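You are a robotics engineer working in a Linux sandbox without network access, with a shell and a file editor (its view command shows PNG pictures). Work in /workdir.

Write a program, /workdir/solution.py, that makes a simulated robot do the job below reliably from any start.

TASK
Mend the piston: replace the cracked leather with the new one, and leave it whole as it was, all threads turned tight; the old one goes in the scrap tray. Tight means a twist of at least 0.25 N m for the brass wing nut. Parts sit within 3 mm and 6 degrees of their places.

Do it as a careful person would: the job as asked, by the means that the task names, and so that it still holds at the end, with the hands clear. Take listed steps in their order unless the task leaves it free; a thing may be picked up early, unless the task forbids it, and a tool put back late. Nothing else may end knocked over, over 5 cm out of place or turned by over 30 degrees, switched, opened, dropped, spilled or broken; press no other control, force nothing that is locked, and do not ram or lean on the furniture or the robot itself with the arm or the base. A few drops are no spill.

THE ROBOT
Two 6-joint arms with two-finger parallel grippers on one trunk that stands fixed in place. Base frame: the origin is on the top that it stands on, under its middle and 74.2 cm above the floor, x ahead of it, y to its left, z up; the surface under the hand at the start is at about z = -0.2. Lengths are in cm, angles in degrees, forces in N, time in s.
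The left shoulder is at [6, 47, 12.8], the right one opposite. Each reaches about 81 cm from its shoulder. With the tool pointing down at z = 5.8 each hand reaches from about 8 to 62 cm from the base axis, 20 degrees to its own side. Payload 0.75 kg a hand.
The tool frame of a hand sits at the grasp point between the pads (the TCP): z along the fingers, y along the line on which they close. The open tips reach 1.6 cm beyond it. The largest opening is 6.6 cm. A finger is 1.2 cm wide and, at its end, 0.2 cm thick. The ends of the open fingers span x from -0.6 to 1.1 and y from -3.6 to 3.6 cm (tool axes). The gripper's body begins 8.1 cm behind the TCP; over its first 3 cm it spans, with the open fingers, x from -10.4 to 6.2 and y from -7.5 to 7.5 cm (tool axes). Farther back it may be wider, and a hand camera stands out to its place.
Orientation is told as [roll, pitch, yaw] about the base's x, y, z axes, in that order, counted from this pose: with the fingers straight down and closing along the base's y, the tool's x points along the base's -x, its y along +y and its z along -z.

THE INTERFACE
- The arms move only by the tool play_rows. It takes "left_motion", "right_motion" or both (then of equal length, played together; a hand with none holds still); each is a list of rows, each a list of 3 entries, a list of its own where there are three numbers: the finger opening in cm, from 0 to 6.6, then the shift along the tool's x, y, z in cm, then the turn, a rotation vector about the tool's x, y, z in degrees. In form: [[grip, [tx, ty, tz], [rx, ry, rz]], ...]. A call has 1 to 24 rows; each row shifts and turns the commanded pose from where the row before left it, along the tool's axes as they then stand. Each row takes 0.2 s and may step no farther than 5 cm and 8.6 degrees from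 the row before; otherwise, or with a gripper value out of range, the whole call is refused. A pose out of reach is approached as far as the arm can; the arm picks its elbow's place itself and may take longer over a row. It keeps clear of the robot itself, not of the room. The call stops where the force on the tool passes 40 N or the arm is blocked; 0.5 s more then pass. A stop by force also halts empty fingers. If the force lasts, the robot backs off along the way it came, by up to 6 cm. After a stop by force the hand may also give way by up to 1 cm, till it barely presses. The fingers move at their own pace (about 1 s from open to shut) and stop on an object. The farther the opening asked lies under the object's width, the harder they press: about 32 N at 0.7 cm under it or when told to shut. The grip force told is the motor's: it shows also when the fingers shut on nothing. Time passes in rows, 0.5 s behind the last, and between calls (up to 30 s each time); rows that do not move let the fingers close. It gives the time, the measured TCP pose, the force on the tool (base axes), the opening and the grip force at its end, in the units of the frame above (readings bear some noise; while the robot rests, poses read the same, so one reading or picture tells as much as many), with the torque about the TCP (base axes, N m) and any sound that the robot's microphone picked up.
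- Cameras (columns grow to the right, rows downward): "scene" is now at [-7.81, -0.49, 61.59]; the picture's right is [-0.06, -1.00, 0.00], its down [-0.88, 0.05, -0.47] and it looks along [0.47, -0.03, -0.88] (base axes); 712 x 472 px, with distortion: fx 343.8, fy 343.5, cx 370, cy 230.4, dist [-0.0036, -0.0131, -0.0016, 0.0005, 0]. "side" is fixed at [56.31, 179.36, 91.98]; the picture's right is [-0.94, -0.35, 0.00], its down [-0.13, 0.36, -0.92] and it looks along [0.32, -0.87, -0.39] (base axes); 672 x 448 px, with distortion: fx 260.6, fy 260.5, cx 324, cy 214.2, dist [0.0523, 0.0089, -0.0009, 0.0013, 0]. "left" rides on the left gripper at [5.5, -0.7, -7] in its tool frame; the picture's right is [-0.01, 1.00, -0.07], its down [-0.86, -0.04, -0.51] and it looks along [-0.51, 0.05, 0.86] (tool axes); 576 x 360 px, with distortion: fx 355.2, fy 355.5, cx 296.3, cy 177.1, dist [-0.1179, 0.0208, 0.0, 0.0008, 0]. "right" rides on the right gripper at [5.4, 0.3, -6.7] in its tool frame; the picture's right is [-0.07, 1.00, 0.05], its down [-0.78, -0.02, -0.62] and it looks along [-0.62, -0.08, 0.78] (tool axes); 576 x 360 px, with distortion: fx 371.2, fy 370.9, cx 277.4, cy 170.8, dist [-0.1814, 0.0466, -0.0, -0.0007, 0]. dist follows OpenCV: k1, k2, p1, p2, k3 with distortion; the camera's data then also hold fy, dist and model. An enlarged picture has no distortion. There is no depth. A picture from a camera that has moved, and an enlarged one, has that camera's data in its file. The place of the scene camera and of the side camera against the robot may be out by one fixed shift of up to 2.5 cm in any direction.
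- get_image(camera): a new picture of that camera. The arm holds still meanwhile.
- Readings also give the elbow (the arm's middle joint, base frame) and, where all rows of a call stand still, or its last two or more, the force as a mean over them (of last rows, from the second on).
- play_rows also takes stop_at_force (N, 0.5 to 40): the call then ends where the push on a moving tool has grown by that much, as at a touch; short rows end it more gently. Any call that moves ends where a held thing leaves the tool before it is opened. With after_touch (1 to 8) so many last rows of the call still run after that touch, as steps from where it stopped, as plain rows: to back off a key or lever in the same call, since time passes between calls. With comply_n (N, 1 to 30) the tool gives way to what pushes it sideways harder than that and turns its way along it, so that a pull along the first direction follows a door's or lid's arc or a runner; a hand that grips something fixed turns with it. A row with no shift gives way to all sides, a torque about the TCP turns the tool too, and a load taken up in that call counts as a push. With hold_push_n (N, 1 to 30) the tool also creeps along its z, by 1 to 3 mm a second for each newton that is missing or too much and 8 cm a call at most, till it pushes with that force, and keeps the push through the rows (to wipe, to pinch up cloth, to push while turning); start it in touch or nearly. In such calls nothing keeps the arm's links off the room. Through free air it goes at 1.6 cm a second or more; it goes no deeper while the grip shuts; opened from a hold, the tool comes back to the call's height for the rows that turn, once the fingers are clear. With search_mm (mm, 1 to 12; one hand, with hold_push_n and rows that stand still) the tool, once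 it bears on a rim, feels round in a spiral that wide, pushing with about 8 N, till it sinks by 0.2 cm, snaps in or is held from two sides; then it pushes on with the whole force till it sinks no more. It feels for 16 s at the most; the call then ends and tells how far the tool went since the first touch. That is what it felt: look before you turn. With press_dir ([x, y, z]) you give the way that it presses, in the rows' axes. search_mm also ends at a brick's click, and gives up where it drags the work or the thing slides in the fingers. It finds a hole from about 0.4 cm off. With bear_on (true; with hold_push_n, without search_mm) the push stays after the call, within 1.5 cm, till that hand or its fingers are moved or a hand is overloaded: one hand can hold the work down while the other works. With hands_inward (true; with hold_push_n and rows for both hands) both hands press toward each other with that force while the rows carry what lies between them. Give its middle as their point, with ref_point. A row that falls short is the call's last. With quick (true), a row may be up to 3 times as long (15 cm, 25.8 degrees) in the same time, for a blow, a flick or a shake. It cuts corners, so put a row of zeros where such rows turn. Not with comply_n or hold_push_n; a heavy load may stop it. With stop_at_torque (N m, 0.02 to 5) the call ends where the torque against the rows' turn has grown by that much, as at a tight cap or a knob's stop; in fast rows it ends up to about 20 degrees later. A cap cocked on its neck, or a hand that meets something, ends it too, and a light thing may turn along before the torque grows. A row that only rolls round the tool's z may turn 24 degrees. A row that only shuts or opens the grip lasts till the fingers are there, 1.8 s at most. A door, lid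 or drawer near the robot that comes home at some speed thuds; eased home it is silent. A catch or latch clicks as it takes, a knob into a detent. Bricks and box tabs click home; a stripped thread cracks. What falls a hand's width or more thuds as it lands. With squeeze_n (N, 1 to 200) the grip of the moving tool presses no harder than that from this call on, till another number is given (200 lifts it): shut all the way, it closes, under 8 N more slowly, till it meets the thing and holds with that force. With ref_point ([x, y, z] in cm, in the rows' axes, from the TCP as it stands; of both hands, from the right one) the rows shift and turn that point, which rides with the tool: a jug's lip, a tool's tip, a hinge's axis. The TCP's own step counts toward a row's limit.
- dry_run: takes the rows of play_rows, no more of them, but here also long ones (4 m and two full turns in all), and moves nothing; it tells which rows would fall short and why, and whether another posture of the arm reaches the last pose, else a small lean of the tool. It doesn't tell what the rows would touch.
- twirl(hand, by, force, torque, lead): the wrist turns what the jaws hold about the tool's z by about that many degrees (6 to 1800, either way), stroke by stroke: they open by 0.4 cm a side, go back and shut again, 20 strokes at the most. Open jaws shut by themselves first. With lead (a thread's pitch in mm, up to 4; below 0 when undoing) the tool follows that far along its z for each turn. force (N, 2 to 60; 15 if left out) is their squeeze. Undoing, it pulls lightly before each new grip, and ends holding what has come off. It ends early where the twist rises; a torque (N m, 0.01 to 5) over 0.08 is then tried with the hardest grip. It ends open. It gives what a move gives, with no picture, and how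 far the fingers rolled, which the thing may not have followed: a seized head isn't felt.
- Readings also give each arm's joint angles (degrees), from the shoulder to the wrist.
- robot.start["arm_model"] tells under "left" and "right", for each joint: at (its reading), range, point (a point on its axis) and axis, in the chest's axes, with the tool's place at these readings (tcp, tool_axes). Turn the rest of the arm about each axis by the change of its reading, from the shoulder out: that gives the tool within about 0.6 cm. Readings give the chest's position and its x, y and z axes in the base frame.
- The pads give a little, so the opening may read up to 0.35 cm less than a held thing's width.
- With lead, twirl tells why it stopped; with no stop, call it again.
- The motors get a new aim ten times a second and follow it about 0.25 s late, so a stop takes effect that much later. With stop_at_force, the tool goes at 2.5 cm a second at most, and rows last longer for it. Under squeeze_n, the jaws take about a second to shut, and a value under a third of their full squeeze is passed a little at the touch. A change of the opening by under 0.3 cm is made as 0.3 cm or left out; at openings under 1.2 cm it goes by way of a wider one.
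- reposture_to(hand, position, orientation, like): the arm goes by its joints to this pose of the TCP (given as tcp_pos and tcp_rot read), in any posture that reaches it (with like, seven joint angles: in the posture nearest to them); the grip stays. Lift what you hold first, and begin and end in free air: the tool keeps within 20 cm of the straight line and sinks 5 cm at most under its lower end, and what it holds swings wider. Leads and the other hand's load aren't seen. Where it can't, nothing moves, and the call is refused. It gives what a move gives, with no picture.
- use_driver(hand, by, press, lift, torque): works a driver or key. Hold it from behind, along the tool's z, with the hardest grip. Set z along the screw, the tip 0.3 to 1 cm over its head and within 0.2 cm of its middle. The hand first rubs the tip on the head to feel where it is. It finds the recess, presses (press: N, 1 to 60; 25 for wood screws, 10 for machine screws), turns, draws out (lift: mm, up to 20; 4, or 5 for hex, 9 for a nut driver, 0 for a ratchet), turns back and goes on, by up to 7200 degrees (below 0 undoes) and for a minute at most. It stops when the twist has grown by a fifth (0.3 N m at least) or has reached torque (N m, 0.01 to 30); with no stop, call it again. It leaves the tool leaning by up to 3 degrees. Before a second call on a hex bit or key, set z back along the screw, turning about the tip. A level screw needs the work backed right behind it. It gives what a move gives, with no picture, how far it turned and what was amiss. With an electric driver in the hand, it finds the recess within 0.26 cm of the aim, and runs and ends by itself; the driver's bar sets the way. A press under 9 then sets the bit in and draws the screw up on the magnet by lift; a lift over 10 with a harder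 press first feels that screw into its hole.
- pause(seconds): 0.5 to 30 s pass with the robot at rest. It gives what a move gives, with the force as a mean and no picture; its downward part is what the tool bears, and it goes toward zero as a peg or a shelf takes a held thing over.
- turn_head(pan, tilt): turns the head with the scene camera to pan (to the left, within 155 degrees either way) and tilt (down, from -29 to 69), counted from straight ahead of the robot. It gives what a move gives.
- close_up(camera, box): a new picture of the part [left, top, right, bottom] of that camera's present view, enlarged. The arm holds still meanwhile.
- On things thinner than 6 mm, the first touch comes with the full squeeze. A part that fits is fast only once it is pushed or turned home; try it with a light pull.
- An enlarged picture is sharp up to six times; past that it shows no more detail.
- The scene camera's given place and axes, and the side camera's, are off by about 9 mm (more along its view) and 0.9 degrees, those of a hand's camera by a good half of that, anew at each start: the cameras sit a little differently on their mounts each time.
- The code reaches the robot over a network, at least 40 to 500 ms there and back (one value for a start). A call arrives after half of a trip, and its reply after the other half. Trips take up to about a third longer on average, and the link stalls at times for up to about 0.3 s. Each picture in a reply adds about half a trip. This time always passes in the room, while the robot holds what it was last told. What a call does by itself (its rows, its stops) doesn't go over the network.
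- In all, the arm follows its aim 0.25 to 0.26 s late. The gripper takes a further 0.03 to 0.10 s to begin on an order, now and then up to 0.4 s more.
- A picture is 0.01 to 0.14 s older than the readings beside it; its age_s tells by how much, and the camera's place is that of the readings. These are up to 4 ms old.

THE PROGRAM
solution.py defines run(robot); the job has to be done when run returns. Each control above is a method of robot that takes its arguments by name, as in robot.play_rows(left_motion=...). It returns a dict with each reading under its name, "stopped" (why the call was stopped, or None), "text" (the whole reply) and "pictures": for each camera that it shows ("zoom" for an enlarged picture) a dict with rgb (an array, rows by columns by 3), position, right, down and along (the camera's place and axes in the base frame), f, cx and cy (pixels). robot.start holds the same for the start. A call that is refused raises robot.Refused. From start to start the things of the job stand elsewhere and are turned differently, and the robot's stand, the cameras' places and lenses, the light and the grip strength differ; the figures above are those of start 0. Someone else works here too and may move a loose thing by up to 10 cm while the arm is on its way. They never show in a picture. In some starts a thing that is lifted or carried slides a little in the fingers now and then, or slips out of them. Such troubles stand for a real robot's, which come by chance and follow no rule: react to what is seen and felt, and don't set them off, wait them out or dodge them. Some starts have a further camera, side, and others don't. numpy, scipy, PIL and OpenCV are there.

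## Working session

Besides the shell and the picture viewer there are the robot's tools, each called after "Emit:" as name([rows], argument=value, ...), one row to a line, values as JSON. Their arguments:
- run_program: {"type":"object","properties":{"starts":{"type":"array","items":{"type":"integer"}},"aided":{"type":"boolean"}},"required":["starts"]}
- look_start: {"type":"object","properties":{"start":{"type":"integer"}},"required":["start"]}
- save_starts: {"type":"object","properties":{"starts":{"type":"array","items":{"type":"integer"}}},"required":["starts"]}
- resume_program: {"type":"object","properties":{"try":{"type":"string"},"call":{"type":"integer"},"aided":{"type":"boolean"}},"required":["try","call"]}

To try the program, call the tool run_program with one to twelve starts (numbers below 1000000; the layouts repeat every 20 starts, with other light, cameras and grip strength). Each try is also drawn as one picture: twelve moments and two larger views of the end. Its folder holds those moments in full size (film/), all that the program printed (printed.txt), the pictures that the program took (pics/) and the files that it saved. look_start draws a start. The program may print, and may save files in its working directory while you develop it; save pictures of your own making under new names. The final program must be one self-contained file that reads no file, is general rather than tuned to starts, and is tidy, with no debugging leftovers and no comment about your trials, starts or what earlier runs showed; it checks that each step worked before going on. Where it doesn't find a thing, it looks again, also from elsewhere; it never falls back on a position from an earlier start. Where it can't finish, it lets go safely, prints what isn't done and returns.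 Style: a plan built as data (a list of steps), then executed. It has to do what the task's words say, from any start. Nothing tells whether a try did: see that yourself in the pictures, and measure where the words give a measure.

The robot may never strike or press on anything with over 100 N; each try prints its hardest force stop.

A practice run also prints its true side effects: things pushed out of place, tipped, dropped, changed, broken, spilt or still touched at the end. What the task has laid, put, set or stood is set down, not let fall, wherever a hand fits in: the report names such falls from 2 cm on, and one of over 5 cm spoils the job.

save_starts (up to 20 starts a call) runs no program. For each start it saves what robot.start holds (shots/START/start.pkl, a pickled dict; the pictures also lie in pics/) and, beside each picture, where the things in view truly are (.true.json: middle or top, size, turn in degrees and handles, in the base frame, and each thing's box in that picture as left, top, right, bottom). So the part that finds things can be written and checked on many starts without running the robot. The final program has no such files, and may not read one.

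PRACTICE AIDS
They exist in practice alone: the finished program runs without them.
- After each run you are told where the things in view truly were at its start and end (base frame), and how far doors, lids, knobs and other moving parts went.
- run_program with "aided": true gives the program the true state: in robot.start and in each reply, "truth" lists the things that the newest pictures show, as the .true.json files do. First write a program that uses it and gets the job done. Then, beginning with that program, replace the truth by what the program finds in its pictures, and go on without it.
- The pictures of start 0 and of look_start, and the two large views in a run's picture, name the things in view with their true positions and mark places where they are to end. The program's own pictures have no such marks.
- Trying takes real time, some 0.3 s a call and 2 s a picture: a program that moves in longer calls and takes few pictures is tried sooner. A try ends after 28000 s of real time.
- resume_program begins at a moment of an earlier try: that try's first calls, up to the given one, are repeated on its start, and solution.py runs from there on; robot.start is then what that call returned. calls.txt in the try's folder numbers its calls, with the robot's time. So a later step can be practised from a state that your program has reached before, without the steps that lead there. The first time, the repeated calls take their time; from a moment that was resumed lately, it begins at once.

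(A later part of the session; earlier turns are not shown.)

```bash
cd /workdir && cat src/a_geometry.py src/b_vision.py src/c_shapes.py
```

```text
from contextlib import suppress
from dataclasses import dataclass
from functools import cache
from itertools import product
from operator import itemgetter

import cv2
import numpy as np
from scipy import ndimage
from scipy.optimize import least_squares
from scipy.spatial.transform import Rotation

# ---------------------------------------------------------------- poses
# Lengths are in cm, angles in degrees; a pose is a 4 x 4 matrix.

UP = np.array([0.0, 0.0, 1.0])
TOOL_DOWN = np.diag([-1.0, 1.0, -1.0])
norm = np.linalg.norm
first = itemgetter(0)


def unit(v):
    return v / np.maximum(norm(v, axis=-1, keepdims=True), 1e-12)


def rot(vector):
    return cv2.Rodrigues(np.radians(np.asarray(vector, float)))[0]


def rot_z(angle):
    return rot([0, 0, angle])


def rotvec(matrix):
    return Rotation.from_matrix(matrix).as_rotvec(degrees=True)


def pose(position=(0, 0, 0), axes=np.eye(3)):
    result = np.eye(4)
    result[:3, :3], result[:3, 3] = axes, position
    return result


def inverse(frame):
    return np.linalg.inv(frame)


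def apply(frame, points):
    return np.asarray(points, float) @ frame[:3, :3].T + frame[:3, 3]


def scaled(frame, size):
    return frame @ np.diag([size, size, size, 1.0])


def rigid(frame):
    """The pose without its stretch."""
    return pose(frame[:3, 3], Rotation.from_matrix(unit(frame[:3, :3].T).T).as_matrix())


def on_axis(frame):
    """The pose reduced to its height and its turn about z."""
    return pose(frame[2, 3] * UP, rot_z(bearing(frame[:3, 0])))


def shifted(frame, shift):
    return pose(frame[:3, 3] + shift, frame[:3, :3])


def twisted(frame, twist):
    """The pose moved by a shift and a rotation vector along its own axes,
    and stretched along them by the three shares that may follow."""
    return frame @ pose(twist[:3], rot(twist[3:6]) * (1 + np.r_[twist[6:], 0, 0, 0][:3]))


def twist_between(start, end):
    step = inverse(start) @ end
    return np.r_[step[:3, 3], rotvec(step[:3, :3])]


def wrap(angle, period=360.0):
    return (angle + period / 2) % period - period / 2


def bearing(vector):
    return np.degrees(np.arctan2(vector[1], vector[0]))


def heading(angle):
    angle = np.radians(angle)
    return np.stack([np.cos(angle), np.sin(angle), np.zeros_like(angle)], -1)


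def angle_between(a, b):
    return np.degrees(np.arccos(np.clip(unit(a) @ unit(b), -1, 1)))


def swing(a, b):
    """The least rotation that takes direction a to direction b."""
    return rot(unit(np.cross(a, b)) * angle_between(a, b))


# ---------------------------------------------------------------- solids
# A solid gives points on the edges that a camera may see, with their
# directions, and tells which points it hides from a camera.

class Lathe:
    """A solid of revolution, given by its closed outline of (radius, height)."""

    def __init__(self, *outline, spacing=0.2):
        self.outline = np.array(outline, float)
        self.steps = np.roll(self.outline, -1, 0) - self.outline
        points, tangents = [], []
        for radius, height in self.outline:
            if radius > 0:
                count = max(20, int(2 * np.pi * round(radius, 1) / spacing))
                angles = np.arange(count) * 360 / count
                points.append(radius * heading(angles) + height * UP)
                tangents.append(heading(angles + 90))
        self.rims = np.vstack(points), np.vstack(tangents)
        self.flanks = np.array([
            [*(corner + step * share), step[0] / step[1]]
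            for corner, step in zip(self.outline, self.steps) if abs(step[1]) > 0.25
            for share in np.linspace(0.2, 0.8, max(2, int(abs(round(step[1], 1)) / spacing)))])

    def edges(self, eye):
        radius, height, slope = self.flanks.T
        cosine = (radius + slope * (eye[2] - height)) / max(norm(eye[:2]), 1e-6)
        seen = abs(cosine) < 0.98
        points, tangents = [self.rims[0]], [self.rims[1]]
        for side in (1, -1):
            out = heading(bearing(eye) + side * np.degrees(np.arccos(cosine[seen])))
            points.append(out * radius[seen, None] + height[seen, None] * UP)
            tangents.append(unit(out * slope[seen, None] + UP))
        return np.vstack(points), np.vstack(tangents)

    def hides(self, points, eye):
        ray = unit(eye - points)
        climb = np.where(abs(ray[:, 2:]) < 1e-5, 1e-5, ray[:, 2:])
        start = (self.outline[:, 1] - points[:, 2:]) / climb
        rate = self.steps[:, 1] / climb
        pp = (points[:, :2] ** 2).sum(1)[:, None]
        pr = (points[:, :2] * ray[:, :2]).sum(1)[:, None]
        rr = (ray[:, :2] ** 2).sum(1)[:, None]
        radius, growth = self.outline[:, 0], self.steps[:, 0]
        a = rr * rate ** 2 - growth ** 2 + 1e-12
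        b = pr * rate + rr * start * rate - radius * growth
        square = b * b - a * (pp + 2 * pr * start + rr * start ** 2 - radius ** 2)
        hidden = np.zeros(len(points), bool)
        for sign in (1, -1):
            share = (-b + sign * np.sqrt(np.maximum(square, 0))) / a
            hidden |= ((square > 0) & (share > 0) & (share < 1)
                       & (start + share * rate > 0.04)).any(1)
        return hidden


class Prism:
    """A convex solid between two polygons with matching corners."""

    def __init__(self, front, back, spacing=0.35):
        front, back = np.array(front, float), np.array(back, float)
        after = np.roll(np.arange(len(front)), -1)
        points, tangents = [], []
        for a, b in zip(np.vstack([front, back, front]),
                        np.vstack([front[after], back[after], back])):
            count = max(1, int(round(norm(b - a), 1) / spacing))
            points.append(a + np.outer((np.arange(count) + 1) / (count + 1), b - a))
            tangents.append(np.tile(unit(b - a), (count, 1)))
        self.rims = np.vstack(points), np.vstack(tangents)
        self.corners = np.vstack([front, back])
        anchors = np.vstack([front, front[:1], back[:1]])
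        normals = unit(np.vstack([np.cross(front[after] - front, back - front)] + [
            np.cross(face[1] - face[0], face[2] - face[0]) for face in (front, back)]))
        outward = np.sign(((anchors - self.corners.mean(0)) * normals).sum(1))
        self.normals = normals * outward[:, None]
        self.offsets = (anchors * self.normals).sum(1)

    def edges(self, eye):
        return self.rims

    def distance(self, points):
        """No more than the distance of the nearest of the points; below zero inside."""
        return (points @ self.normals.T - self.offsets).max(1).min()

    def hides(self, points, eye):
        towards = unit(eye - points) @ self.normals.T + 1e-9
        reach = (self.offsets - 0.005 - points @ self.normals.T) / towards
        enter = np.where(towards < 0, reach, 0).max(1)
        return np.where(towards > 0, reach, np.inf).min(1) > np.maximum(enter, 0)


def block(x, y, z):
    """A box, given by its three ranges."""
    floor = [(x[0], y[0]), (x[1], y[0]), (x[1], y[1]), (x[0], y[1])]
    return Prism(*([(*corner, height) for corner in floor] for height in z))


@cache
def drum(radius, bottom, top):
    """A many-sided prism round an upright cylinder."""
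    return Prism(*(1.02 * radius * heading(np.arange(0, 360, 22.5)) + z * UP for z in (bottom, top)), spacing=9)


def visible_edges(bodies, screens=()):
    """The edge points of bodies, each (solids, pose in the camera), that neither they
    nor the screens hide: points and directions in each body's frame, and its index."""
    everything = [(solids, inverse(frame)) for solids, frame in (*bodies, *screens)]
    found = [(*solid.edges(everything[index][1][:3, 3]), index)
             for index, (solids, _) in enumerate(bodies) for solid in solids]
    points = np.vstack([f[0] for f in found])
    tangents = np.vstack([f[1] for f in found])
    owner = np.concatenate([np.full(len(f[0]), f[2]) for f in found])
    in_camera = np.vstack([apply(bodies[f[2]][1], f[0]) for f in found])
    seen = np.flatnonzero(in_camera[:, 2] > 0.7 * norm(in_camera[:, :2], axis=1) + 0.5)
    for solids, back in everything:
        for solid in solids:
            seen = seen[~solid.hides(apply(back, in_camera[seen]), back[:3, 3])]
    return points[seen], tangents[seen], owner[seen]


# ---------------------------------------------------------------- pictures

class View:
    """A picture with its camera's data."""

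    def __init__(self, picture, correction=np.eye(4)):
        self.rgb = np.ascontiguousarray(picture["rgb"], np.uint8)
        self.height, self.width = self.rgb.shape[:2]
        axes = np.array([picture[name] for name in ("right", "down", "along")], float).T
        self.told = pose(picture["position"], Rotation.from_matrix(axes).as_matrix())
        self.frame = correction @ self.told
        self.focal = np.array([picture["f"], picture.get("fy") or picture["f"]], float)
        self.centre = np.array([picture["cx"], picture["cy"]], float) - 0.5
        self.dist = np.zeros(5) if picture.get("dist") is None else np.array(picture["dist"], float)
        self.tone = cv2.GaussianBlur(np.log(self.rgb.astype(np.float32) + 25), (0, 0), 0.8)
        self.covered = np.zeros((self.height, self.width), np.uint8)

    def project(self, points):
        """Pixels of points given in the camera's frame."""
        flat = points[..., :2] / np.maximum(points[..., 2:], 0.1)
        k1, k2, p1, p2, k3 = self.dist
        x, y = flat[..., :1], flat[..., 1:]
        rr = np.minimum(x * x + y * y, 2.0)
        skew = np.concatenate([2 * p1 * x * y + p2 * (rr + 2 * x * x),
                               2 * p2 * x * y + p1 * (rr + 2 * y * y)], -1)
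        return self.centre + self.focal * (flat * (1 + rr * (k1 + rr * (k2 + rr * k3))) + skew)

    def rays(self, pixels):
        """Directions, in the camera's frame, in which the pixels look."""
        pixels = np.asarray(pixels, float)
        rays = np.concatenate([(pixels - self.centre) / self.focal,
                               np.ones_like(pixels[..., :1])], -1)
        for _ in range(12):
            rays[..., :2] += (pixels - self.project(rays)) / self.focal
        return unit(rays)

    def pixels(self, points):
        """Pixels of points given in the base frame."""
        return self.project(apply(inverse(self.frame), points))

    def cover(self, bodies):
        """Marks what lies behind these convex bodies as out of sight."""
        for solids, frame in moved(inverse(self.frame), bodies):
            for solid in solids:
                points = apply(frame, np.vstack([solid.corners, solid.rims[0]]))
                if points[:, 2].max() > 0.5:
                    hull = cv2.convexHull(self.project(points[points[:, 2] > 0.5]).round().astype(np.int32))
                    cv2.fillConvexPoly(self.covered, hull, 1)
                    cv2.polylines(self.covered, [hull], True, 1, 6)

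    def shows(self, pixels, border=3):
        x, y = np.round(np.moveaxis(pixels, -1, 0)).astype(int)
        inside = (x >= border) & (y >= border) & (x < self.width - border) & (y < self.height - border)
        return inside & (self.covered[y.clip(0, self.height - 1), x.clip(0, self.width - 1)] == 0)

    def sample(self, image, pixels):
        return cv2.remap(image, pixels.astype(np.float32), None, cv2.INTER_LINEAR,
                         borderMode=cv2.BORDER_REPLICATE)

    def outline(self, bodies, screens=()):
        """Visible edge points of the bodies, their owners, pixels and normals in the picture."""
        points, tangents, owner = visible_edges(bodies, screens)
        pixels = self.project(placed(bodies, points, owner))
        along = self.project(placed(bodies, points + 0.01 * tangents, owner)) - pixels
        keep = self.shows(pixels)
        return points[keep], owner[keep], pixels[keep], unit(along[keep, ::-1] * [1, -1])

    def edge_strength(self, pixels, normals, reach):
        """How clearly (0 to 1) an edge crosses each normal, at offsets along it."""
        offsets = np.arange(-reach - 1, reach + 1.1, 0.5)
        line = pixels[:, None] + offsets[:, None] * normals[:, None]
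        aside = normals[:, None, ::-1] * [1.2, -1.2]
        left, middle, right = (self.sample(self.tone, line + k * aside) for k in (-1, 0, 1))
        mean = (left + middle + right) / 3
        across = norm(mean[:, 2:] - mean[:, :-2], axis=2)
        askew = norm(right - left, axis=2)[:, 2:-2] / 2.4
        before, here, after = across[:, :-2], across[:, 1:-1], across[:, 2:]
        peak = (here >= before) & (here > after)
        where = offsets[2:-2] + peak * 0.25 * (after - before) / np.maximum(2 * here - before - after, 1e-6)
        return where, peak * here ** 2 / (here ** 2 + 0.06 ** 2 + 6 * askew ** 2)

    def support(self, bodies, screens=(), slack=1.0):
        """For each body, how well (0 to 1) the picture shows its edges, and how many are in sight."""
        _, owner, pixels, normals = self.outline(bodies, screens)
        counts = np.bincount(owner, minlength=len(bodies))
        if not len(owner):
            return np.zeros(len(bodies)), counts
        where, strength = self.edge_strength(pixels, normals, np.ceil(3 * slack))
        found = (strength * np.exp(-0.5 * (where / slack) ** 2)).max(1)
        return np.bincount(owner, found, len(bodies)) / np.maximum(counts, 8), counts


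def placed(bodies, points, owner):
    frames = np.array([frame for _, frame in bodies])[owner]
    return np.einsum("nij,nj->ni", frames[:, :3, :3], points) + frames[:, :3, 3]


def fit_edges(views, arrange, spread, start=None, slacks=(3, 2.5, 2, 1.5, 1.2, 1, 0.8, 0.8)):
    """Adjusts parameters till the bodies' edges lie on the edges in the pictures.

    arrange(parameters) gives (bodies, screens) for each view. The parameters are expected
    within about spread of zero. Gives them and their covariance."""
    spread = np.asarray(spread, float)
    values = np.zeros(len(spread)) if start is None else np.array(start, float)
    for slack in slacks:
        layout = arrange(values)
        nudged = [arrange(values + nudge) for nudge in np.diag(spread * 1e-3)]
        slopes, wheres, strengths = [], [], []
        for index, (view, (bodies, screens)) in enumerate(zip(views, layout)):
            points, owner, pixels, normals = view.outline(bodies, screens)
            if len(points):
                where, strength = view.edge_strength(pixels, normals, np.ceil(3 * slack + 1))
                wheres.append(where)
                strengths.append(strength)
                slopes.append(np.stack([
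                    ((view.project(placed(other[index][0], points, owner)) - pixels) * normals).sum(1)
                    for other in nudged], 1) * 1e3)
        if not slopes:
            return values, np.diag(spread ** 2)
        slope, where, strength = np.vstack(slopes), np.vstack(wheres), np.vstack(strengths)
        step = np.zeros(len(spread))
        for _ in range(6):
            match = strength ** 2 * np.exp(-0.5 * ((where - (slope @ step)[:, None]) / slack) ** 2)
            total = match.sum(1)
            aim = (match * where).sum(1) / (total + 1e-9)
            weight = total / (total + 0.1) / (1.5 * slack) ** 2
            normal = slope.T @ (slope * weight[:, None]) + np.eye(len(spread))
            step = np.linalg.solve(normal, slope.T @ (weight * aim) - values / spread)
        values = values + step * spread
    return values, np.linalg.inv(normal) * np.outer(spread, spread)


class EdgeSearch:
    """Slides an outline over a picture to find where it matches the edges."""
    BINS = 12

    def __init__(self, view, blur=3):
        self.view = view
        dx, dy = (cv2.Sobel(view.tone, cv2.CV_32F, *order) / 8 for order in ((1, 0), (0, 1)))
        xx, xy, yy = (dx * dx).sum(2), (dx * dy).sum(2), (dy * dy).sum(2)
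        self.maps = []
        for c, s, _ in heading(np.arange(self.BINS) * 180 / self.BINS):
            across = c * c * xx + 2 * c * s * xy + s * s * yy
            clear = (across / (across + 0.05 ** 2 + 10 * (xx + yy - across))).astype(np.float32)
            clear[view.covered > 0] = 0
            clear = cv2.dilate(clear, cv2.getStructuringElement(cv2.MORPH_ELLIPSE, (blur, blur)))
            self.maps.append(clear)
        clutter = np.mean(self.maps, 0)
        self.maps = [cv2.GaussianBlur(clear - 0.7 * clutter, (0, 0), blur / 4) for clear in self.maps]

    def scores(self, pixels, normals, reach):
        """The match for every shift of up to reach pixels, as rows by columns."""
        side = 2 * reach + 1
        total = np.zeros((side, side), np.float32)
        bins = np.round(bearing(normals.T) * self.BINS / 180).astype(int) % self.BINS
        for (x, y), index in zip(np.round(pixels).astype(int) - reach, bins):
            patch = self.maps[index][max(y, 0):max(y + side, 0), max(x, 0):max(x + side, 0)]
            top, left = max(-y, 0), max(-x, 0)
            total[top:top + patch.shape[0], left:left + patch.shape[1]] += patch
        return total / max(len(pixels), 20)

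    def best(self, bodies, reach, screens=()):
        """The best match within reach: its score and the camera's turn that brings it about."""
        points, tangents, owner = visible_edges(bodies, screens)
        if len(points) < 10:
            return 0.0, np.eye(4)
        points, tangents, owner = (a[::1 + len(a) // 400] for a in (points, tangents, owner))
        pixels = self.view.project(placed(bodies, points, owner))
        along = self.view.project(placed(bodies, points + 0.01 * tangents, owner)) - pixels
        scores = self.scores(pixels, along[:, ::-1] * [1, -1], reach)
        shift = np.array(np.unravel_index(scores.argmax(), scores.shape))[::-1] - reach
        middle = np.clip(pixels.mean(0), 0, [self.view.width, self.view.height])
        return scores.max(), pose(axes=swing(*self.view.rays([middle, middle + shift])))


def locate(view, model, guesses, spread, reach, screens=()):
    """Finds a thing, made of (solids, pose in its frame), near one of the guessed poses; it may
    lie up to reach pixels off in its own xy plane. Gives the picture's support and the pose."""
    to_camera = inverse(view.frame)
    screens = moved(to_camera, screens)
    search, matches = EdgeSearch(view, 5), []
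    for guess in guesses:
        guess = to_camera @ guess
        score, turn = search.best(moved(guess, model), reach, screens)
        ray, normal = apply(turn, guess[:3, 3]), guess[:3, 2]
        depth = np.clip((guess[:3, 3] @ normal) / (ray @ normal), 0.6, 1.6)
        matches.append((score, pose(ray * depth, guess[:3, :3])))
    fits = []
    for _, guess in sorted(matches, key=first)[-2:]:
        twist, _ = fit_edges([view], lambda t: [(moved(twisted(guess, t), model), screens)], spread)
        found = twisted(guess, twist)
        support, counts = view.support(moved(found, model), screens)
        fits.append((support @ counts / max(counts.sum(), 30), view.frame @ found))
    snap(view, moved(to_camera @ max(fits, key=first)[1], model), screens, max(fits, key=first)[0])  #dev
    return max(fits, key=first)


def moved(frame, bodies):
    return [(solids, frame @ own) for solids, own in bodies]


# ---------------------------------------------------------------- shapes
# The piston's shapes are nominal; their common size factor is measured.

BORE = 0.54
ROD_TOP = 15.6
BOTH_SIDES = (1, -1)


@dataclass(frozen=True, eq=False)
class Part:
    """A part of the piston. Its frame sits in the middle of its underside, z up."""
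    name: str
    solids: list
    seat: float         # height of its underside on the piston
    height: float
    radius: float
    grip_radius: float
    grip_height: float  # height of the fingertips over its underside
    squeeze: float = 20


def ring(*outside):
    return [Lathe((BORE, 0), *outside, (BORE, outside[-1][1]))]


def wing(side):
    outline = [(0.8, 0), (2.3, 1.19), (2.54, 1.9), (2.09, 2.5), (1.42, 2.31), (0.8, 1.26)]
    return Prism(*([(side * x, y, z) for x, z in outline] for y in (-0.22, 0.22)), spacing=0.2)


def stand():
    """The bolted foot with its clamp, and the rod with its flange."""
    hexagon = heading(np.arange(30.0, 360, 60))
    solids = [block((-5.1, 5.1), (-3.5, 3.5), (0, 0.58)),
              Lathe((0, 3.94), (0.8, 3.94), (0.8, 6.78), (2.5, 6.78), (2.5, 7.5), (0.5, 7.5),
                    (0.5, ROD_TOP - 0.2), (0.4, ROD_TOP), (0, ROD_TOP))]
    for y in BOTH_SIDES:
        solids.append(block((-3.48, 3.48), (0.2 * y, 2.16 * y), (0.58, 3.94)))
        for x in BOTH_SIDES:
            solids.append(Prism(*(0.58 * hexagon + [4.28 * x, 2.645 * y, z]
                                  for z in (0.58, 0.95)), spacing=0.25))
            solids.append(Prism(*(0.66 * hexagon[:, [0, 2, 1]] + [2.24 * x, out * y, 2.32]
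                                  for out in (2.16, 2.71)), spacing=0.25))
    return solids


STAND = stand()
CUP = ring((2.68, 0), (2.8, 1.6), (2.5, 1.6), (2.44, 0.42))
OLD_LEATHER = Part("cracked leather", CUP, 7.5, 1.6, 2.8, 2.79, 0.55)
NEW_LEATHER = Part("new leather", CUP, 7.5, 1.6, 2.8, 2.79, 0.55)
FOLLOWER = Part("brass follower", ring((2.2, 0), (2.2, 0.86), (1.88, 0.86), (1.88, 2.4)),
                7.9, 2.4, 2.2, 1.9, 1.7)
VALVE = Part("red rubber valve", ring((2.13, 0), (2.13, 0.43), (1.09, 0.43), (1.09, 1.3)),
             10.3, 1.3, 2.13, 1.09, 0.6, squeeze=1.5)
GUARD = Part("steel valve guard", ring((1.1, 0), (1.1, 0.51), (2.09, 0.51), (2.09, 1.4)),
             11.6, 1.4, 2.09, 2.09, 0.65)
SPACER = Part("white spacer", ring((1.14, 0), (1.14, 1.1)), 13.0, 1.1, 1.14, 1.14, 0.35)
NUT = Part("brass wing nut", ring((1.05, 0), (0.89, 1.34)) + [wing(side) for side in BOTH_SIDES],
           14.1, 2.5, 2.55, 0.97, 0.3, squeeze=30)
PARTS = [OLD_LEATHER, NEW_LEATHER, FOLLOWER, VALVE, GUARD, SPACER, NUT]


def finger(side, back):
    """A finger of a shut hand in the tool's frame, from its tip to z = back."""
    sections = []
    for z in (1.6, back):
        x0, x1, y0, y1 = [-0.15, 0.845, 0, 0.152] + (1.6 - z) * np.array([-0.352, 0.199, 0.096, 0.444])
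        sections.append([(x0, side * y0, z), (x1, side * y0, z), (x1, side * y1, z), (x0, side * y1, z)])
    solid = Prism(*sections, spacing=0.08)
    solid.rims = tuple(rim[solid.rims[0][:, 2] > back + 0.01] for rim in solid.rims)
    return solid


OPEN = 6.6
PAD = np.array([0.35, 0, 1.6])
FINGER_ENDS = [[finger(side, -1.5)] for side in BOTH_SIDES]
FINGERS = [[finger(side, -6), block((0, 3.1), (0.4 * side, 2.8 * side), (-6, -3.2))]
           for side in BOTH_SIDES]


def finger_bodies(pair, tool, width):
    return [(solids, tool @ pose([0, side * width / 2, 0])) for solids, side in zip(pair, BOTH_SIDES)]


def lattice(xs, ys, zs):
    return np.array(list(product(xs, ys, zs)), float)


GRIPPER_BODY = np.vstack([lattice((-3.5, 0, 3), np.linspace(-7.5, 7.5, 7), (-8.1, -13)),
                          lattice((-6, -8, -10.4), (-2.3, 0, 2.3), (-9, -13)),
                          lattice((4.5, 7), (-1.8, 1.8), (-6.3, -10)),
                          lattice((-4, 4), (-4, 4), (-17, -23))])


def hand_points(width):
    """Points on the outside of a hand, in the tool's frame."""
    sections = [((-0.2, 0.9), 0.2, 1.6), ((-0.7, 1.2), 0.9, 0), ((-1.3, 1.5), 1.6, -1.5),
                ((-2, 3.1), 2.8, -3.8), ((-3, 3.1), 2.8, -6)]
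    return np.vstack([GRIPPER_BODY] + [lattice(xs, np.multiply(BOTH_SIDES, width / 2 + thick), [z])
                                       for xs, thick, z in sections])
```

```bash
cd /workdir && cat src/d_arm.py src/e_bench.py src/f_hands.py
```

```text
# ---------------------------------------------------------------- arms

class Trouble(Exception):
    """A step did not work."""


class Halted(Trouble):
    """The robot stopped a move."""


def rot_y(angle):
    return rot([0, angle, 0])


def tool_axes(azimuth, lean=0.0):
    """Fingers down, their tips leaning toward the azimuth; the camera looks that way too."""
    return rot_z(azimuth) @ rot_y(-lean) @ TOOL_DOWN


def eased(count):
    """Shares of the way for a move of count full rows that starts and ends gently."""
    steps = np.r_[0.5, np.ones(max(0, int(np.ceil(count)) - 1)), 0.5, 0.15, 0.04]
    return np.cumsum(steps) / steps.sum()


class Arm:
    """An arm with its hand and camera. Its poses are where the tool truly is: the readings
    are corrected by joint offsets, and the commands lead each joint by its friction."""
    STRETCH = np.array([0.005, 0.013, 0.008, 0, 0.006, 0])
    # A joint's lead, by term: constant, reach, direction, direction times reach.
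    LEAD = np.array([[0, 0, 0.15, 0], [0, -1.25, 0.5, 0.65], [-0.4, 0, 0.45, 0],
                     [0, 0, 0.15, 0], [0, 0, 0.2, 0], [0, 0, 0.3, 0]])
    SCATTER = np.array([0.06, 0.12, 0.18, 0.1, 0.15, 0.12])

    def __init__(self, robot, name):
        self.robot, self.name = robot, name
        start, model = robot.start, robot.start["arm_model"][name]
        chest = pose(start["chest position"], np.array(start["chest axes"]).T)
        chain = apply(chest, [*np.array(model["point"])[[1, 3, 5]], model["tcp"]])
        self.shoulder, self.lengths = chain[0], norm(np.diff(chain, axis=0), axis=1)
        self.middle = np.array([-70 * np.sign(self.shoulder[1]), 40, 60, 0, 80, 0])
        self.offsets = np.zeros(6)
        self.lead = self.LEAD.copy()
        self.lead_doubt = np.array([np.eye(4) * doubt ** 2 for doubt in (0.04, 0.15, 0.12, 0.05, 0.06, 0.05)])
        self.aim = self.camera = None
        self.opening = OPEN
        self.note(start)

    # Kinematics: waist, shoulder, elbow, forearm roll, wrist pitch, tool spin.

    def forward(self, joints):
        upper = rot_z(joints[0]) @ rot_y(joints[1])
        fore = upper @ rot_y(joints[2])
        hand = fore @ rot_z(joints[3]) @ rot_y(joints[4]) @ rot_z(joints[5])
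        return pose(self.shoulder + self.lengths @ [upper[:, 2], fore[:, 2], hand[:, 2]], hand)

    def backward(self, frame):
        upper, fore, hand = self.lengths
        wrist = frame[:3, 3] - hand * frame[:3, 2] - self.shoulder
        bend = np.arccos(np.clip((wrist @ wrist - upper ** 2 - fore ** 2) / (2 * upper * fore), -1, 1))
        lift = angle_between(wrist, UP) - bearing([upper + fore * np.cos(bend), fore * np.sin(bend)])
        rest = (rot_z(bearing(wrist)) @ rot_y(lift + np.degrees(bend))).T @ frame[:3, :3]
        return np.array([bearing(wrist), lift, np.degrees(bend), bearing(rest[:, 2]),
                         angle_between(rest[:, 2], UP), bearing([-rest[2, 0], rest[2, 1]])])

    def tool_at(self, joints, offsets=None):
        offsets = self.offsets if offsets is None else offsets
        return self.forward(joints + offsets + self.STRETCH * (joints - self.middle))

    def joints_for(self, frame):
        return self.middle + (self.backward(frame) - self.offsets - self.middle) / (1 + self.STRETCH)

    def reaches(self, frame, least_bend=16):
        waist, lift, bend, roll, pitch, spin = self.joints_for(frame)
        return (abs(waist - self.middle[0]) < 90 and -35 < lift < 80 and least_bend < bend < 150
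                and abs(roll) < 80 and 15 < pitch < 122 and abs(spin) < 170)

    # Readings.

    def note(self, reply):
        def reading(name):
            return np.array(reply[f"{self.name}_{name}"], float)

        axes = Rotation.from_euler("xyz", reading("tcp_rot"), degrees=True).as_matrix() @ TOOL_DOWN
        self.joints = self.backward(pose(reading("tcp_pos"), axes))
        self.width, self.torque = float(reading("width")), reading("torque")[2]

    @property
    def tool(self):
        return self.tool_at(self.joints)

    def look(self):
        """A picture from the hand's camera, with its place and with the fingers masked."""
        view = View(self.robot.get_image(camera=self.name)["pictures"][self.name])
        if self.camera is None:
            self.camera = self.find_mount(view)
        view.frame = self.tool @ self.camera
        view.cover(finger_bodies(FINGERS, self.tool, self.width))
        return view

    def find_mount(self, view):
        """The camera's place on the tool, from where it sees the fingers."""
        told = inverse(view.told) @ self.forward(self.joints)
        search, matches = EdgeSearch(view), []
        for depth in np.arange(-2.6, 2.61, 0.1):
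            tool = shifted(told, depth * UP)
            score, turn = search.best(finger_bodies(FINGER_ENDS, tool, self.width), 60)
            seen = apply(turn, tool[:3, 3])
            matches.append((score, seen * tool[2, 3] / seen[2] - told[:3, 3]))

        def arrange(twist):
            return [(finger_bodies(FINGER_ENDS, twisted(np.eye(4), twist) @ told, self.width), ())]

        twist, _ = fit_edges([view], arrange, [0.4, 0.4, 0.7, 0.4, 0.4, 0.4],
                             np.r_[max(matches, key=first)[1], 0, 0, 0], (5, 4, 3, 2, 2, 1.5, 1, 1, 0.8, 0.8))
        trace("mount", self.name, twist, view.support(*arrange(twist)[0])[0])  #dev
        return inverse(twisted(np.eye(4), twist) @ told)

    # Moves.

    def lead_terms(self, joints, direction):
        reach = self.lengths[:2] @ np.sin(np.radians([joints[1], joints[1] + joints[2]])) / 45
        return np.stack([np.ones(6), np.full(6, reach), direction, direction * reach], 1)

    def command(self, joints, direction):
        return self.forward(joints + (self.lead * self.lead_terms(joints, direction)).sum(1))

    def learn(self, wanted, direction):
        """Refines the lead of the joints that moved from how far they fell short (a Kalman step)."""
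        terms = self.lead_terms(wanted, direction)
        for j in np.flatnonzero(direction):
            doubt = self.lead_doubt[j] + np.eye(4) * (0.1 * self.SCATTER[j]) ** 2
            gain = doubt @ terms[j] / (terms[j] @ doubt @ terms[j] + self.SCATTER[j] ** 2)
            self.lead[j] += gain * np.clip(wanted[j] - self.joints[j], -0.8, 0.8)
            self.lead_doubt[j] = doubt - np.outer(gain, terms[j] @ doubt)

    def reset_aim(self):
        """In free air: makes the commanded pose known again."""
        self.aim = self.command(self.joints, np.zeros(6))
        angles = Rotation.from_matrix(self.aim[:3, :3] @ TOOL_DOWN).as_euler("xyz", degrees=True)
        self.note(self.robot.reposture_to(hand=self.name, position=self.aim[:3, 3].tolist(),
                                          orientation=angles.tolist()))

    def row(self, twist):
        return [float(self.opening), list(map(float, twist[:3])), list(map(float, twist[3:]))]

    def rows_through(self, path, quick=False):
        """The rows that take the joints from their present readings through those of path."""
        rows = []
        for before, joints in zip([self.joints, *path], path):
            goal = self.command(joints, np.clip((joints - before) / 0.02, -1, 1))
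            whole = twist_between(self.aim, goal)
            count = max(norm(whole[:3]) / 4.9, norm(whole[3:]) / (25 if quick else 8.5))
            for left in range(int(count) + 1, 0, -1):
                twist = twist_between(self.aim, goal) / left
                self.aim = twisted(self.aim, twist)
                rows.append(self.row(twist))
        return rows

    def play(self, rows, **options):
        for begin in range(0, len(rows), 24):
            reply = self.robot.play_rows(**{f"{self.name}_motion": rows[begin:begin + 24]}, **options)
            self.note(reply)
            if reply["stopped"]:
                self.aim = self.forward(self.joints)
                raise Halted(reply["stopped"])

    def follow(self, path, free=True, quick=False, **options):
        """Goes through the joint readings of path; free tells that it ends in free air."""
        last_stretch = path[-1] - [self.joints, *path][-5:][0]
        self.play(self.rows_through(path, quick), quick=quick, **options)
        if free and abs(path[-1] - self.joints).max() > 1.6:
            trace("off path", path[-1] - self.joints)  #dev
            self.reset_aim()
        elif free:
            self.learn(path[-1], np.sign(last_stretch) * (abs(last_stretch) > 0.08))

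    def feel_to(self, goal, step=0.4, force=16):
        """Goes up or down to the goal unless something resists; tells how far it fell short."""
        way = np.sign((goal - self.tool)[2, 3])
        for _ in range(3):
            before = self.tool
            try:
                self.follow(self.line(goal, step), free=False, stop_at_force=force)
                break
            except Halted:
                if way * (self.tool - before)[2, 3] < 0.3 or way * (goal - self.tool)[2, 3] < 0.7:
                    break
        return way * (goal - self.tool)[2, 3]

    def line(self, goal, step=2.0):
        """The joint path that takes the tool straight to the goal."""
        start = self.tool
        whole = twist_between(start, goal)
        return [self.joints_for(twisted(start, share * whole))
                for share in eased(max(norm(whole[:3]) / step, norm(whole[3:]) / 7))]

    @staticmethod
    def sweep(start, end):
        """The joint path from one posture to another."""
        return [start + share * (end - start) for share in eased((abs(end - start) / [5, 5, 7, 7, 8, 8]).max())]

    def settle(self, goal, across=0.08, upright=0.12):
        """Corrects the last fraction of a move in free air. Each joint that moves adds
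        its scatter, so only those move that are worth it."""
        def miss(joints):
            tool = self.tool_at(joints)
            return (np.r_[apply(tool, PAD) - apply(goal, PAD), twist_between(goal, tool)[3:]]
                    / [across, across, upright, 0.8, 0.8, 1.5])

        for _ in range(12):
            now = miss(self.joints)
            if max(norm(now[:2]), *abs(now[2:])) < 1:
                break
            slopes = np.array([miss(self.joints + nudge) - now for nudge in np.eye(6)]).T
            choices = []
            for chosen in np.array(list(product((0, 1), repeat=6)))[1:]:
                change = chosen * np.linalg.lstsq(slopes * chosen, -now, rcond=1e-6)[0]
                choices.append((norm(now + slopes @ change) ** 2 + norm(slopes * chosen * self.SCATTER) ** 2 / 2, change))
            self.follow([self.joints + np.clip(min(choices, key=first)[1], -3, 3)])
        trace("   settle", _, miss(self.joints))  #dev

    def grip(self, opening, **options):
        """Lets the joints rest where they are, then moves the fingers."""
        rows = self.rows_through([self.joints])
        self.opening = min(opening, OPEN)
        self.play(rows + [self.row(np.zeros(6))], **options)


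# ---------------------------------------------------------------- the bench

PIVOT = 13.0  # the piston's frame sits this high on the rod
FOOT_HULL = [block((-5.1, 5.1), (-3.5, 3.5), (-1, 1)), block((-3.5, 3.5), (-2.7, 2.7), (0, 4)),
             drum(2.5, 4, 7.5), drum(0.5, 7.5, ROD_TOP)]
ARM_BASE = [block((-11.5, 11.5), (-12, 12), (-1, 2.5)), drum(9, 0, 17)]
HEAD_POST = [drum(6, -1, 2.5), drum(2.8, 0, 45)]
LEAFLET = [Prism(*([(0, y, 0), (22, y, 0), (22, y, 30)] for y in (-23, 23)))]
TRAY_SIZE = np.array([12.8, 10.7, 2.8])
TRAY_FLOOR = 0.45


def tray_walls(length, width, height):
    x, y = length / 2, width / 2
    return ([block((side * (x - 0.5), side * x), (0.9 - y, y - 0.9), (0, height)) for side in BOTH_SIDES]
            + [block((0.9 - x, x - 0.9), (side * (y - 0.5), side * y), (0, height)) for side in BOTH_SIDES])


class Bench:
    """What is known of the things on the table."""

    def __init__(self):
        self.size = 1.0
        self.piston = None  # its pose
        self.nut = None     # the nut's pose in the piston's frame, while it is on the rod
        self.stack = [part for part in PARTS if part is not NEW_LEATHER]
        self.lying = {}     # the poses of loose parts
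        self.standing = {"head post": (HEAD_POST, np.eye(4))}

    @property
    def table(self):
        return 0.0 if self.piston is None else self.piston[2, 3] - PIVOT * self.size

    @property
    def nut_gap(self):
        return self.nut[2, 3] - self.level(NUT.seat)[2, 3]

    @property
    def tray_floor(self):
        return apply(self.standing["tray"][1], TRAY_FLOOR * UP)

    def level(self, height):
        """The pose, in the piston's frame, of the point at that nominal height on the rod."""
        return pose((height - PIVOT) * self.size * UP)

    def shape(self, part):
        return [(part.solids, scaled(np.eye(4), self.size))]

    def piston_shape(self, without=None):
        pieces = [(STAND, 0)] + [(part.solids, part.seat) for part in self.stack if part is not without]
        return [(solids, scaled(self.level(seat), self.size)) for solids, seat in pieces]

    def obstacles(self, ignore=None):
        """Convex hulls of everything that stands about, each as (solids, pose)."""
        found = [body for name, body in self.standing.items() if name != ignore]
        if self.piston is not None:
            hulls = [drum(part.radius, part.seat, part.seat + part.height)
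                     for part in self.stack if part is not ignore]
            found.append((FOOT_HULL + hulls, scaled(self.piston @ self.level(0), self.size)))
        return found + [([drum(part.radius, 0, part.height)], scaled(place, self.size))
                        for part, place in self.lying.items() if part is not ignore]

    def over_rod(self, part):
        """Where the fingertips are while the part is on its seat, and while it is clear of the rod."""
        return [(self.piston @ self.level(height + part.grip_height))[:3, 3]
                for height in (part.seat, ROD_TOP + 1.2)]

    def over_place(self, part, point):
        """Where the fingertips are while the part stands at the point, and while it is lifted."""
        low = point + part.grip_height * self.size * UP
        return [low, low + 4 * UP]


def clearance(points, obstacles):
    return min(solid.distance(apply(inverse(frame), points)) for solids, frame in obstacles for solid in solids)


# ---------------------------------------------------------------- hands

class Hands:
    """Moves the two arms about the bench, one at a time, and keeps track of what is held."""

    def __init__(self, robot, bench):
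        self.bench = bench
        self.arms = [Arm(robot, name) for name in ("left", "right")]
        self.held = self.hold = None  # the part in the hand, and its pose in the tool's frame
        bench.standing.update({arm.name: (ARM_BASE, pose(arm.shoulder * [1, 1, 0])) for arm in self.arms})

    def nearest_first(self, point):
        return sorted(self.arms, key=lambda arm: norm(arm.shoulder - point))

    def park(self):
        azimuth = self.arm.middle[0] * 0.7
        home = pose(self.arm.shoulder + 21 * heading(azimuth) + 13 * UP, tool_axes(azimuth, 5))
        if norm((home - self.arm.tool)[:3, 3]) > 3:
            self.travel(home)

    def use(self, arm):
        if arm is not self.arm:
            self.park()
            self.arm = arm

    def outside(self):
        """Points on the hand and on what it holds, in the tool's frame."""
        points = hand_points(max(self.arm.width, self.arm.opening))
        if self.held is None:
            return points
        hull = drum(self.held.radius, 0, self.held.height).corners
        return np.vstack([points, apply(scaled(self.hold, self.bench.size), [*hull, *hull * [0.5, 0.5, 1]])])

    def travel(self, goal):
        """Takes the tool to the goal, rising over whatever stands in the way."""
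        arm, points, obstacles = self.arm, self.outside(), self.bench.obstacles()
        if not arm.reaches(goal, 6):
            raise Trouble("the place is out of reach")

        def room(path):
            between = [(a + b) / 2 for a, b in zip(path, path[1:])]
            swept = np.vstack([apply(arm.tool_at(joints), points) for joints in [*path, *between]])
            return min(clearance(swept, obstacles), swept[:, 2].min() - self.bench.table)

        def raised(frame, height, inward):
            frame = shifted(frame, max(height - frame[2, 3], 0) * UP)
            home = unit((arm.shoulder - frame[:3, 3]) * [1, 1, 0])
            options = (shifted(frame, back * home) for back in range(inward, inward + 16))
            return [arm.joints_for(option) for option in options if arm.reaches(option)][:1]

        start, end, routes = arm.joints, arm.joints_for(goal), []
        enough = min(2.0, room([start]) - 0.2, room([end]) - 0.2)
        for height, inward in ((0, 0), (8, 0), (12, 0), (17, 0), (21, 0), (24, 0), (21, 8), (27, 0), (27, 8), (35, 4)):
            via = raised(arm.tool, height, inward) + raised(goal, height, inward) if height else []
            stops = [start, *via, end]
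            path = [joints for a, b in zip(stops, stops[1:]) if abs(a - b).max() > 0.01 for joints in arm.sweep(a, b)]
            routes.append((room([start, *path]), path or [end]))
            if routes[-1][0] >= enough:
                break
        best_room, path = max(routes, key=first)
        trace("  travel", goal[:3, 3], len(routes), best_room, enough)  #dev
        if best_room < min(enough, 0) - 0.3:
            raise Trouble("there is no free way for the hand")
        arm.follow(path)

    def look_at(self, point, back, height, lean=0, turn=0):
        """A picture of the point from the hand, which stands that far back from it and over it."""
        arm, obstacles = self.arm, self.bench.obstacles()
        azimuth = bearing(point - arm.shoulder) - turn * np.sign(arm.middle[0])
        for more in range(0, 41, 5):
            goal = pose(point - (back + more / 8) * heading(azimuth) + height * UP, tool_axes(azimuth, lean + more))
            if arm.reaches(goal, 22) and clearance(apply(goal, self.outside()), obstacles) > 2.5:
                self.travel(goal)
                return arm.look()
        return None

    def best_azimuth(self, arm, lean, low, high, ignore=None, width=OPEN, azimuths=None):
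        """How to turn the hand whose fingertips are to go from high down to low: (cost, azimuth)."""
        obstacles, points, choices = self.bench.obstacles(ignore), hand_points(width), [(np.inf, 0)]
        straight = bearing(low - arm.shoulder)
        turns = range(-150, 151, 15) if azimuths is None else wrap(azimuths - straight)
        for turn in sorted(turns, key=abs):
            frames = [tips_at(tips, tool_axes(straight + turn, lean)) for tips in np.linspace(low, high, 7)]
            if arm.reaches(frames[0], 12) and arm.reaches(frames[-1], 12):
                room = clearance(np.vstack([apply(frame, points) for frame in frames]), obstacles)
                stretch = max(26 - arm.joints_for(frames[-1])[2], 0)
                choices.append((abs(turn) / 8 + 20 * max(1.2 - room, 0) ** 2 + stretch ** 2 / 3, turn))
            if min(choices)[0] <= abs(turn) / 8:
                break
        return min(choices)[0], straight + min(choices)[1]

    def choose_grasp(self, part, *stations):
        """Turns to the arm that suits all stations best; gives its tool's axes at the first."""
        choices = [(np.inf, None, 0, 0)]
        for lean, arm in product(range(0, 43, 6), self.arms):
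            cost = lean + 10 * (arm is not self.arm)
            if cost < min(choices, key=first)[0]:
                found = [self.best_azimuth(arm, lean, *station, ignore=part) for station in stations]
                choices.append((cost + sum(map(first, found)), arm, lean, found[0][1]))
        cost, arm, lean, azimuth = min(choices, key=first)
        if arm is None:
            raise Trouble(f"no arm can carry the {part.name} there")
        trace("  grasp", arm.name, lean, azimuth - bearing(stations[0][0] - arm.shoulder), cost)  #dev
        self.use(arm)
        return tool_axes(azimuth, lean)

    def reach_for(self, part, place, axes):
        """Lowers the open fingers round the part, and grips it."""
        arm, size = self.arm, self.bench.size
        goal = tips_at(apply(place, part.grip_height * size * UP), axes)
        if OPEN / 2 - part.radius * size < 0.8:
            above = shifted(goal, (part.height - part.grip_height + 0.5) * size * UP)
            arm.follow(arm.line(above))
            arm.settle(above, upright=0.3)
        arm.follow(arm.line(goal, 1.2))
        arm.settle(goal, across=0.1)
        self.close_on(part, place)

    def close_on(self, part, place):
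        """Grips the part that is at that place, and checks its width. On the rod, rubber stays round."""
        self.arm.grip(0, squeeze_n=max(part.squeeze, 15 * (part in self.bench.stack)))
        trace("  gripped", part.name, self.arm.width / 2 / self.bench.size, apply(inverse(place) @ self.arm.tool, PAD), last(self.arm.name + "_grasp_force"))  #dev
        self.held, self.hold = part, inverse(self.arm.tool) @ place
        self.hold[1, 3] = 0
        if part is not NUT:
            self.hold = self.hold @ pose(axes=rot_z(bearing(self.hold[1]) - 90))
        self.check_grip()

    def gripping(self, tolerance=0.45):
        return abs(self.arm.width - 1.93 * self.held.grip_radius * self.bench.size) < tolerance

    def check_grip(self):
        if not self.gripping():
            raise Trouble(f"the {self.held.name} is not in the fingers")

    def carrying(self, place, azimuth):
        """The tool's pose that puts the held part at the place, with the hand turned to the azimuth."""
        turn = azimuth + 90 - bearing(self.hold[1])
        return pose(place[:3, 3], swing(UP, place[:3, 2]) @ rot_z(turn)) @ inverse(self.hold)

    @property
    def lean(self):
        """How far the fingers lean while the held part is upright."""
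        return bearing(-self.hold[[2, 0], 2])

    def release(self, opening=OPEN):
        self.held = None
        self.arm.grip(opening)

    def state(self, tag, rod=None):  #dev
        a = self.arm; p = apply(inverse(rod) @ a.tool, PAD) + PIVOT * self.bench.size * UP if rod is not None else apply(a.tool, PAD) - self.bench.table * UP  #dev
        trace("   ", tag, p / self.bench.size, "w", a.width, "F", last(a.name + "_force"), "T", a.torque, "spin", round(a.joints[5]), "t", last("clock"))  #dev


def tips_at(point, axes):
    """The tool's pose that has the middle between the fingertips at the point."""
    return pose(point - axes @ PAD, axes)
```

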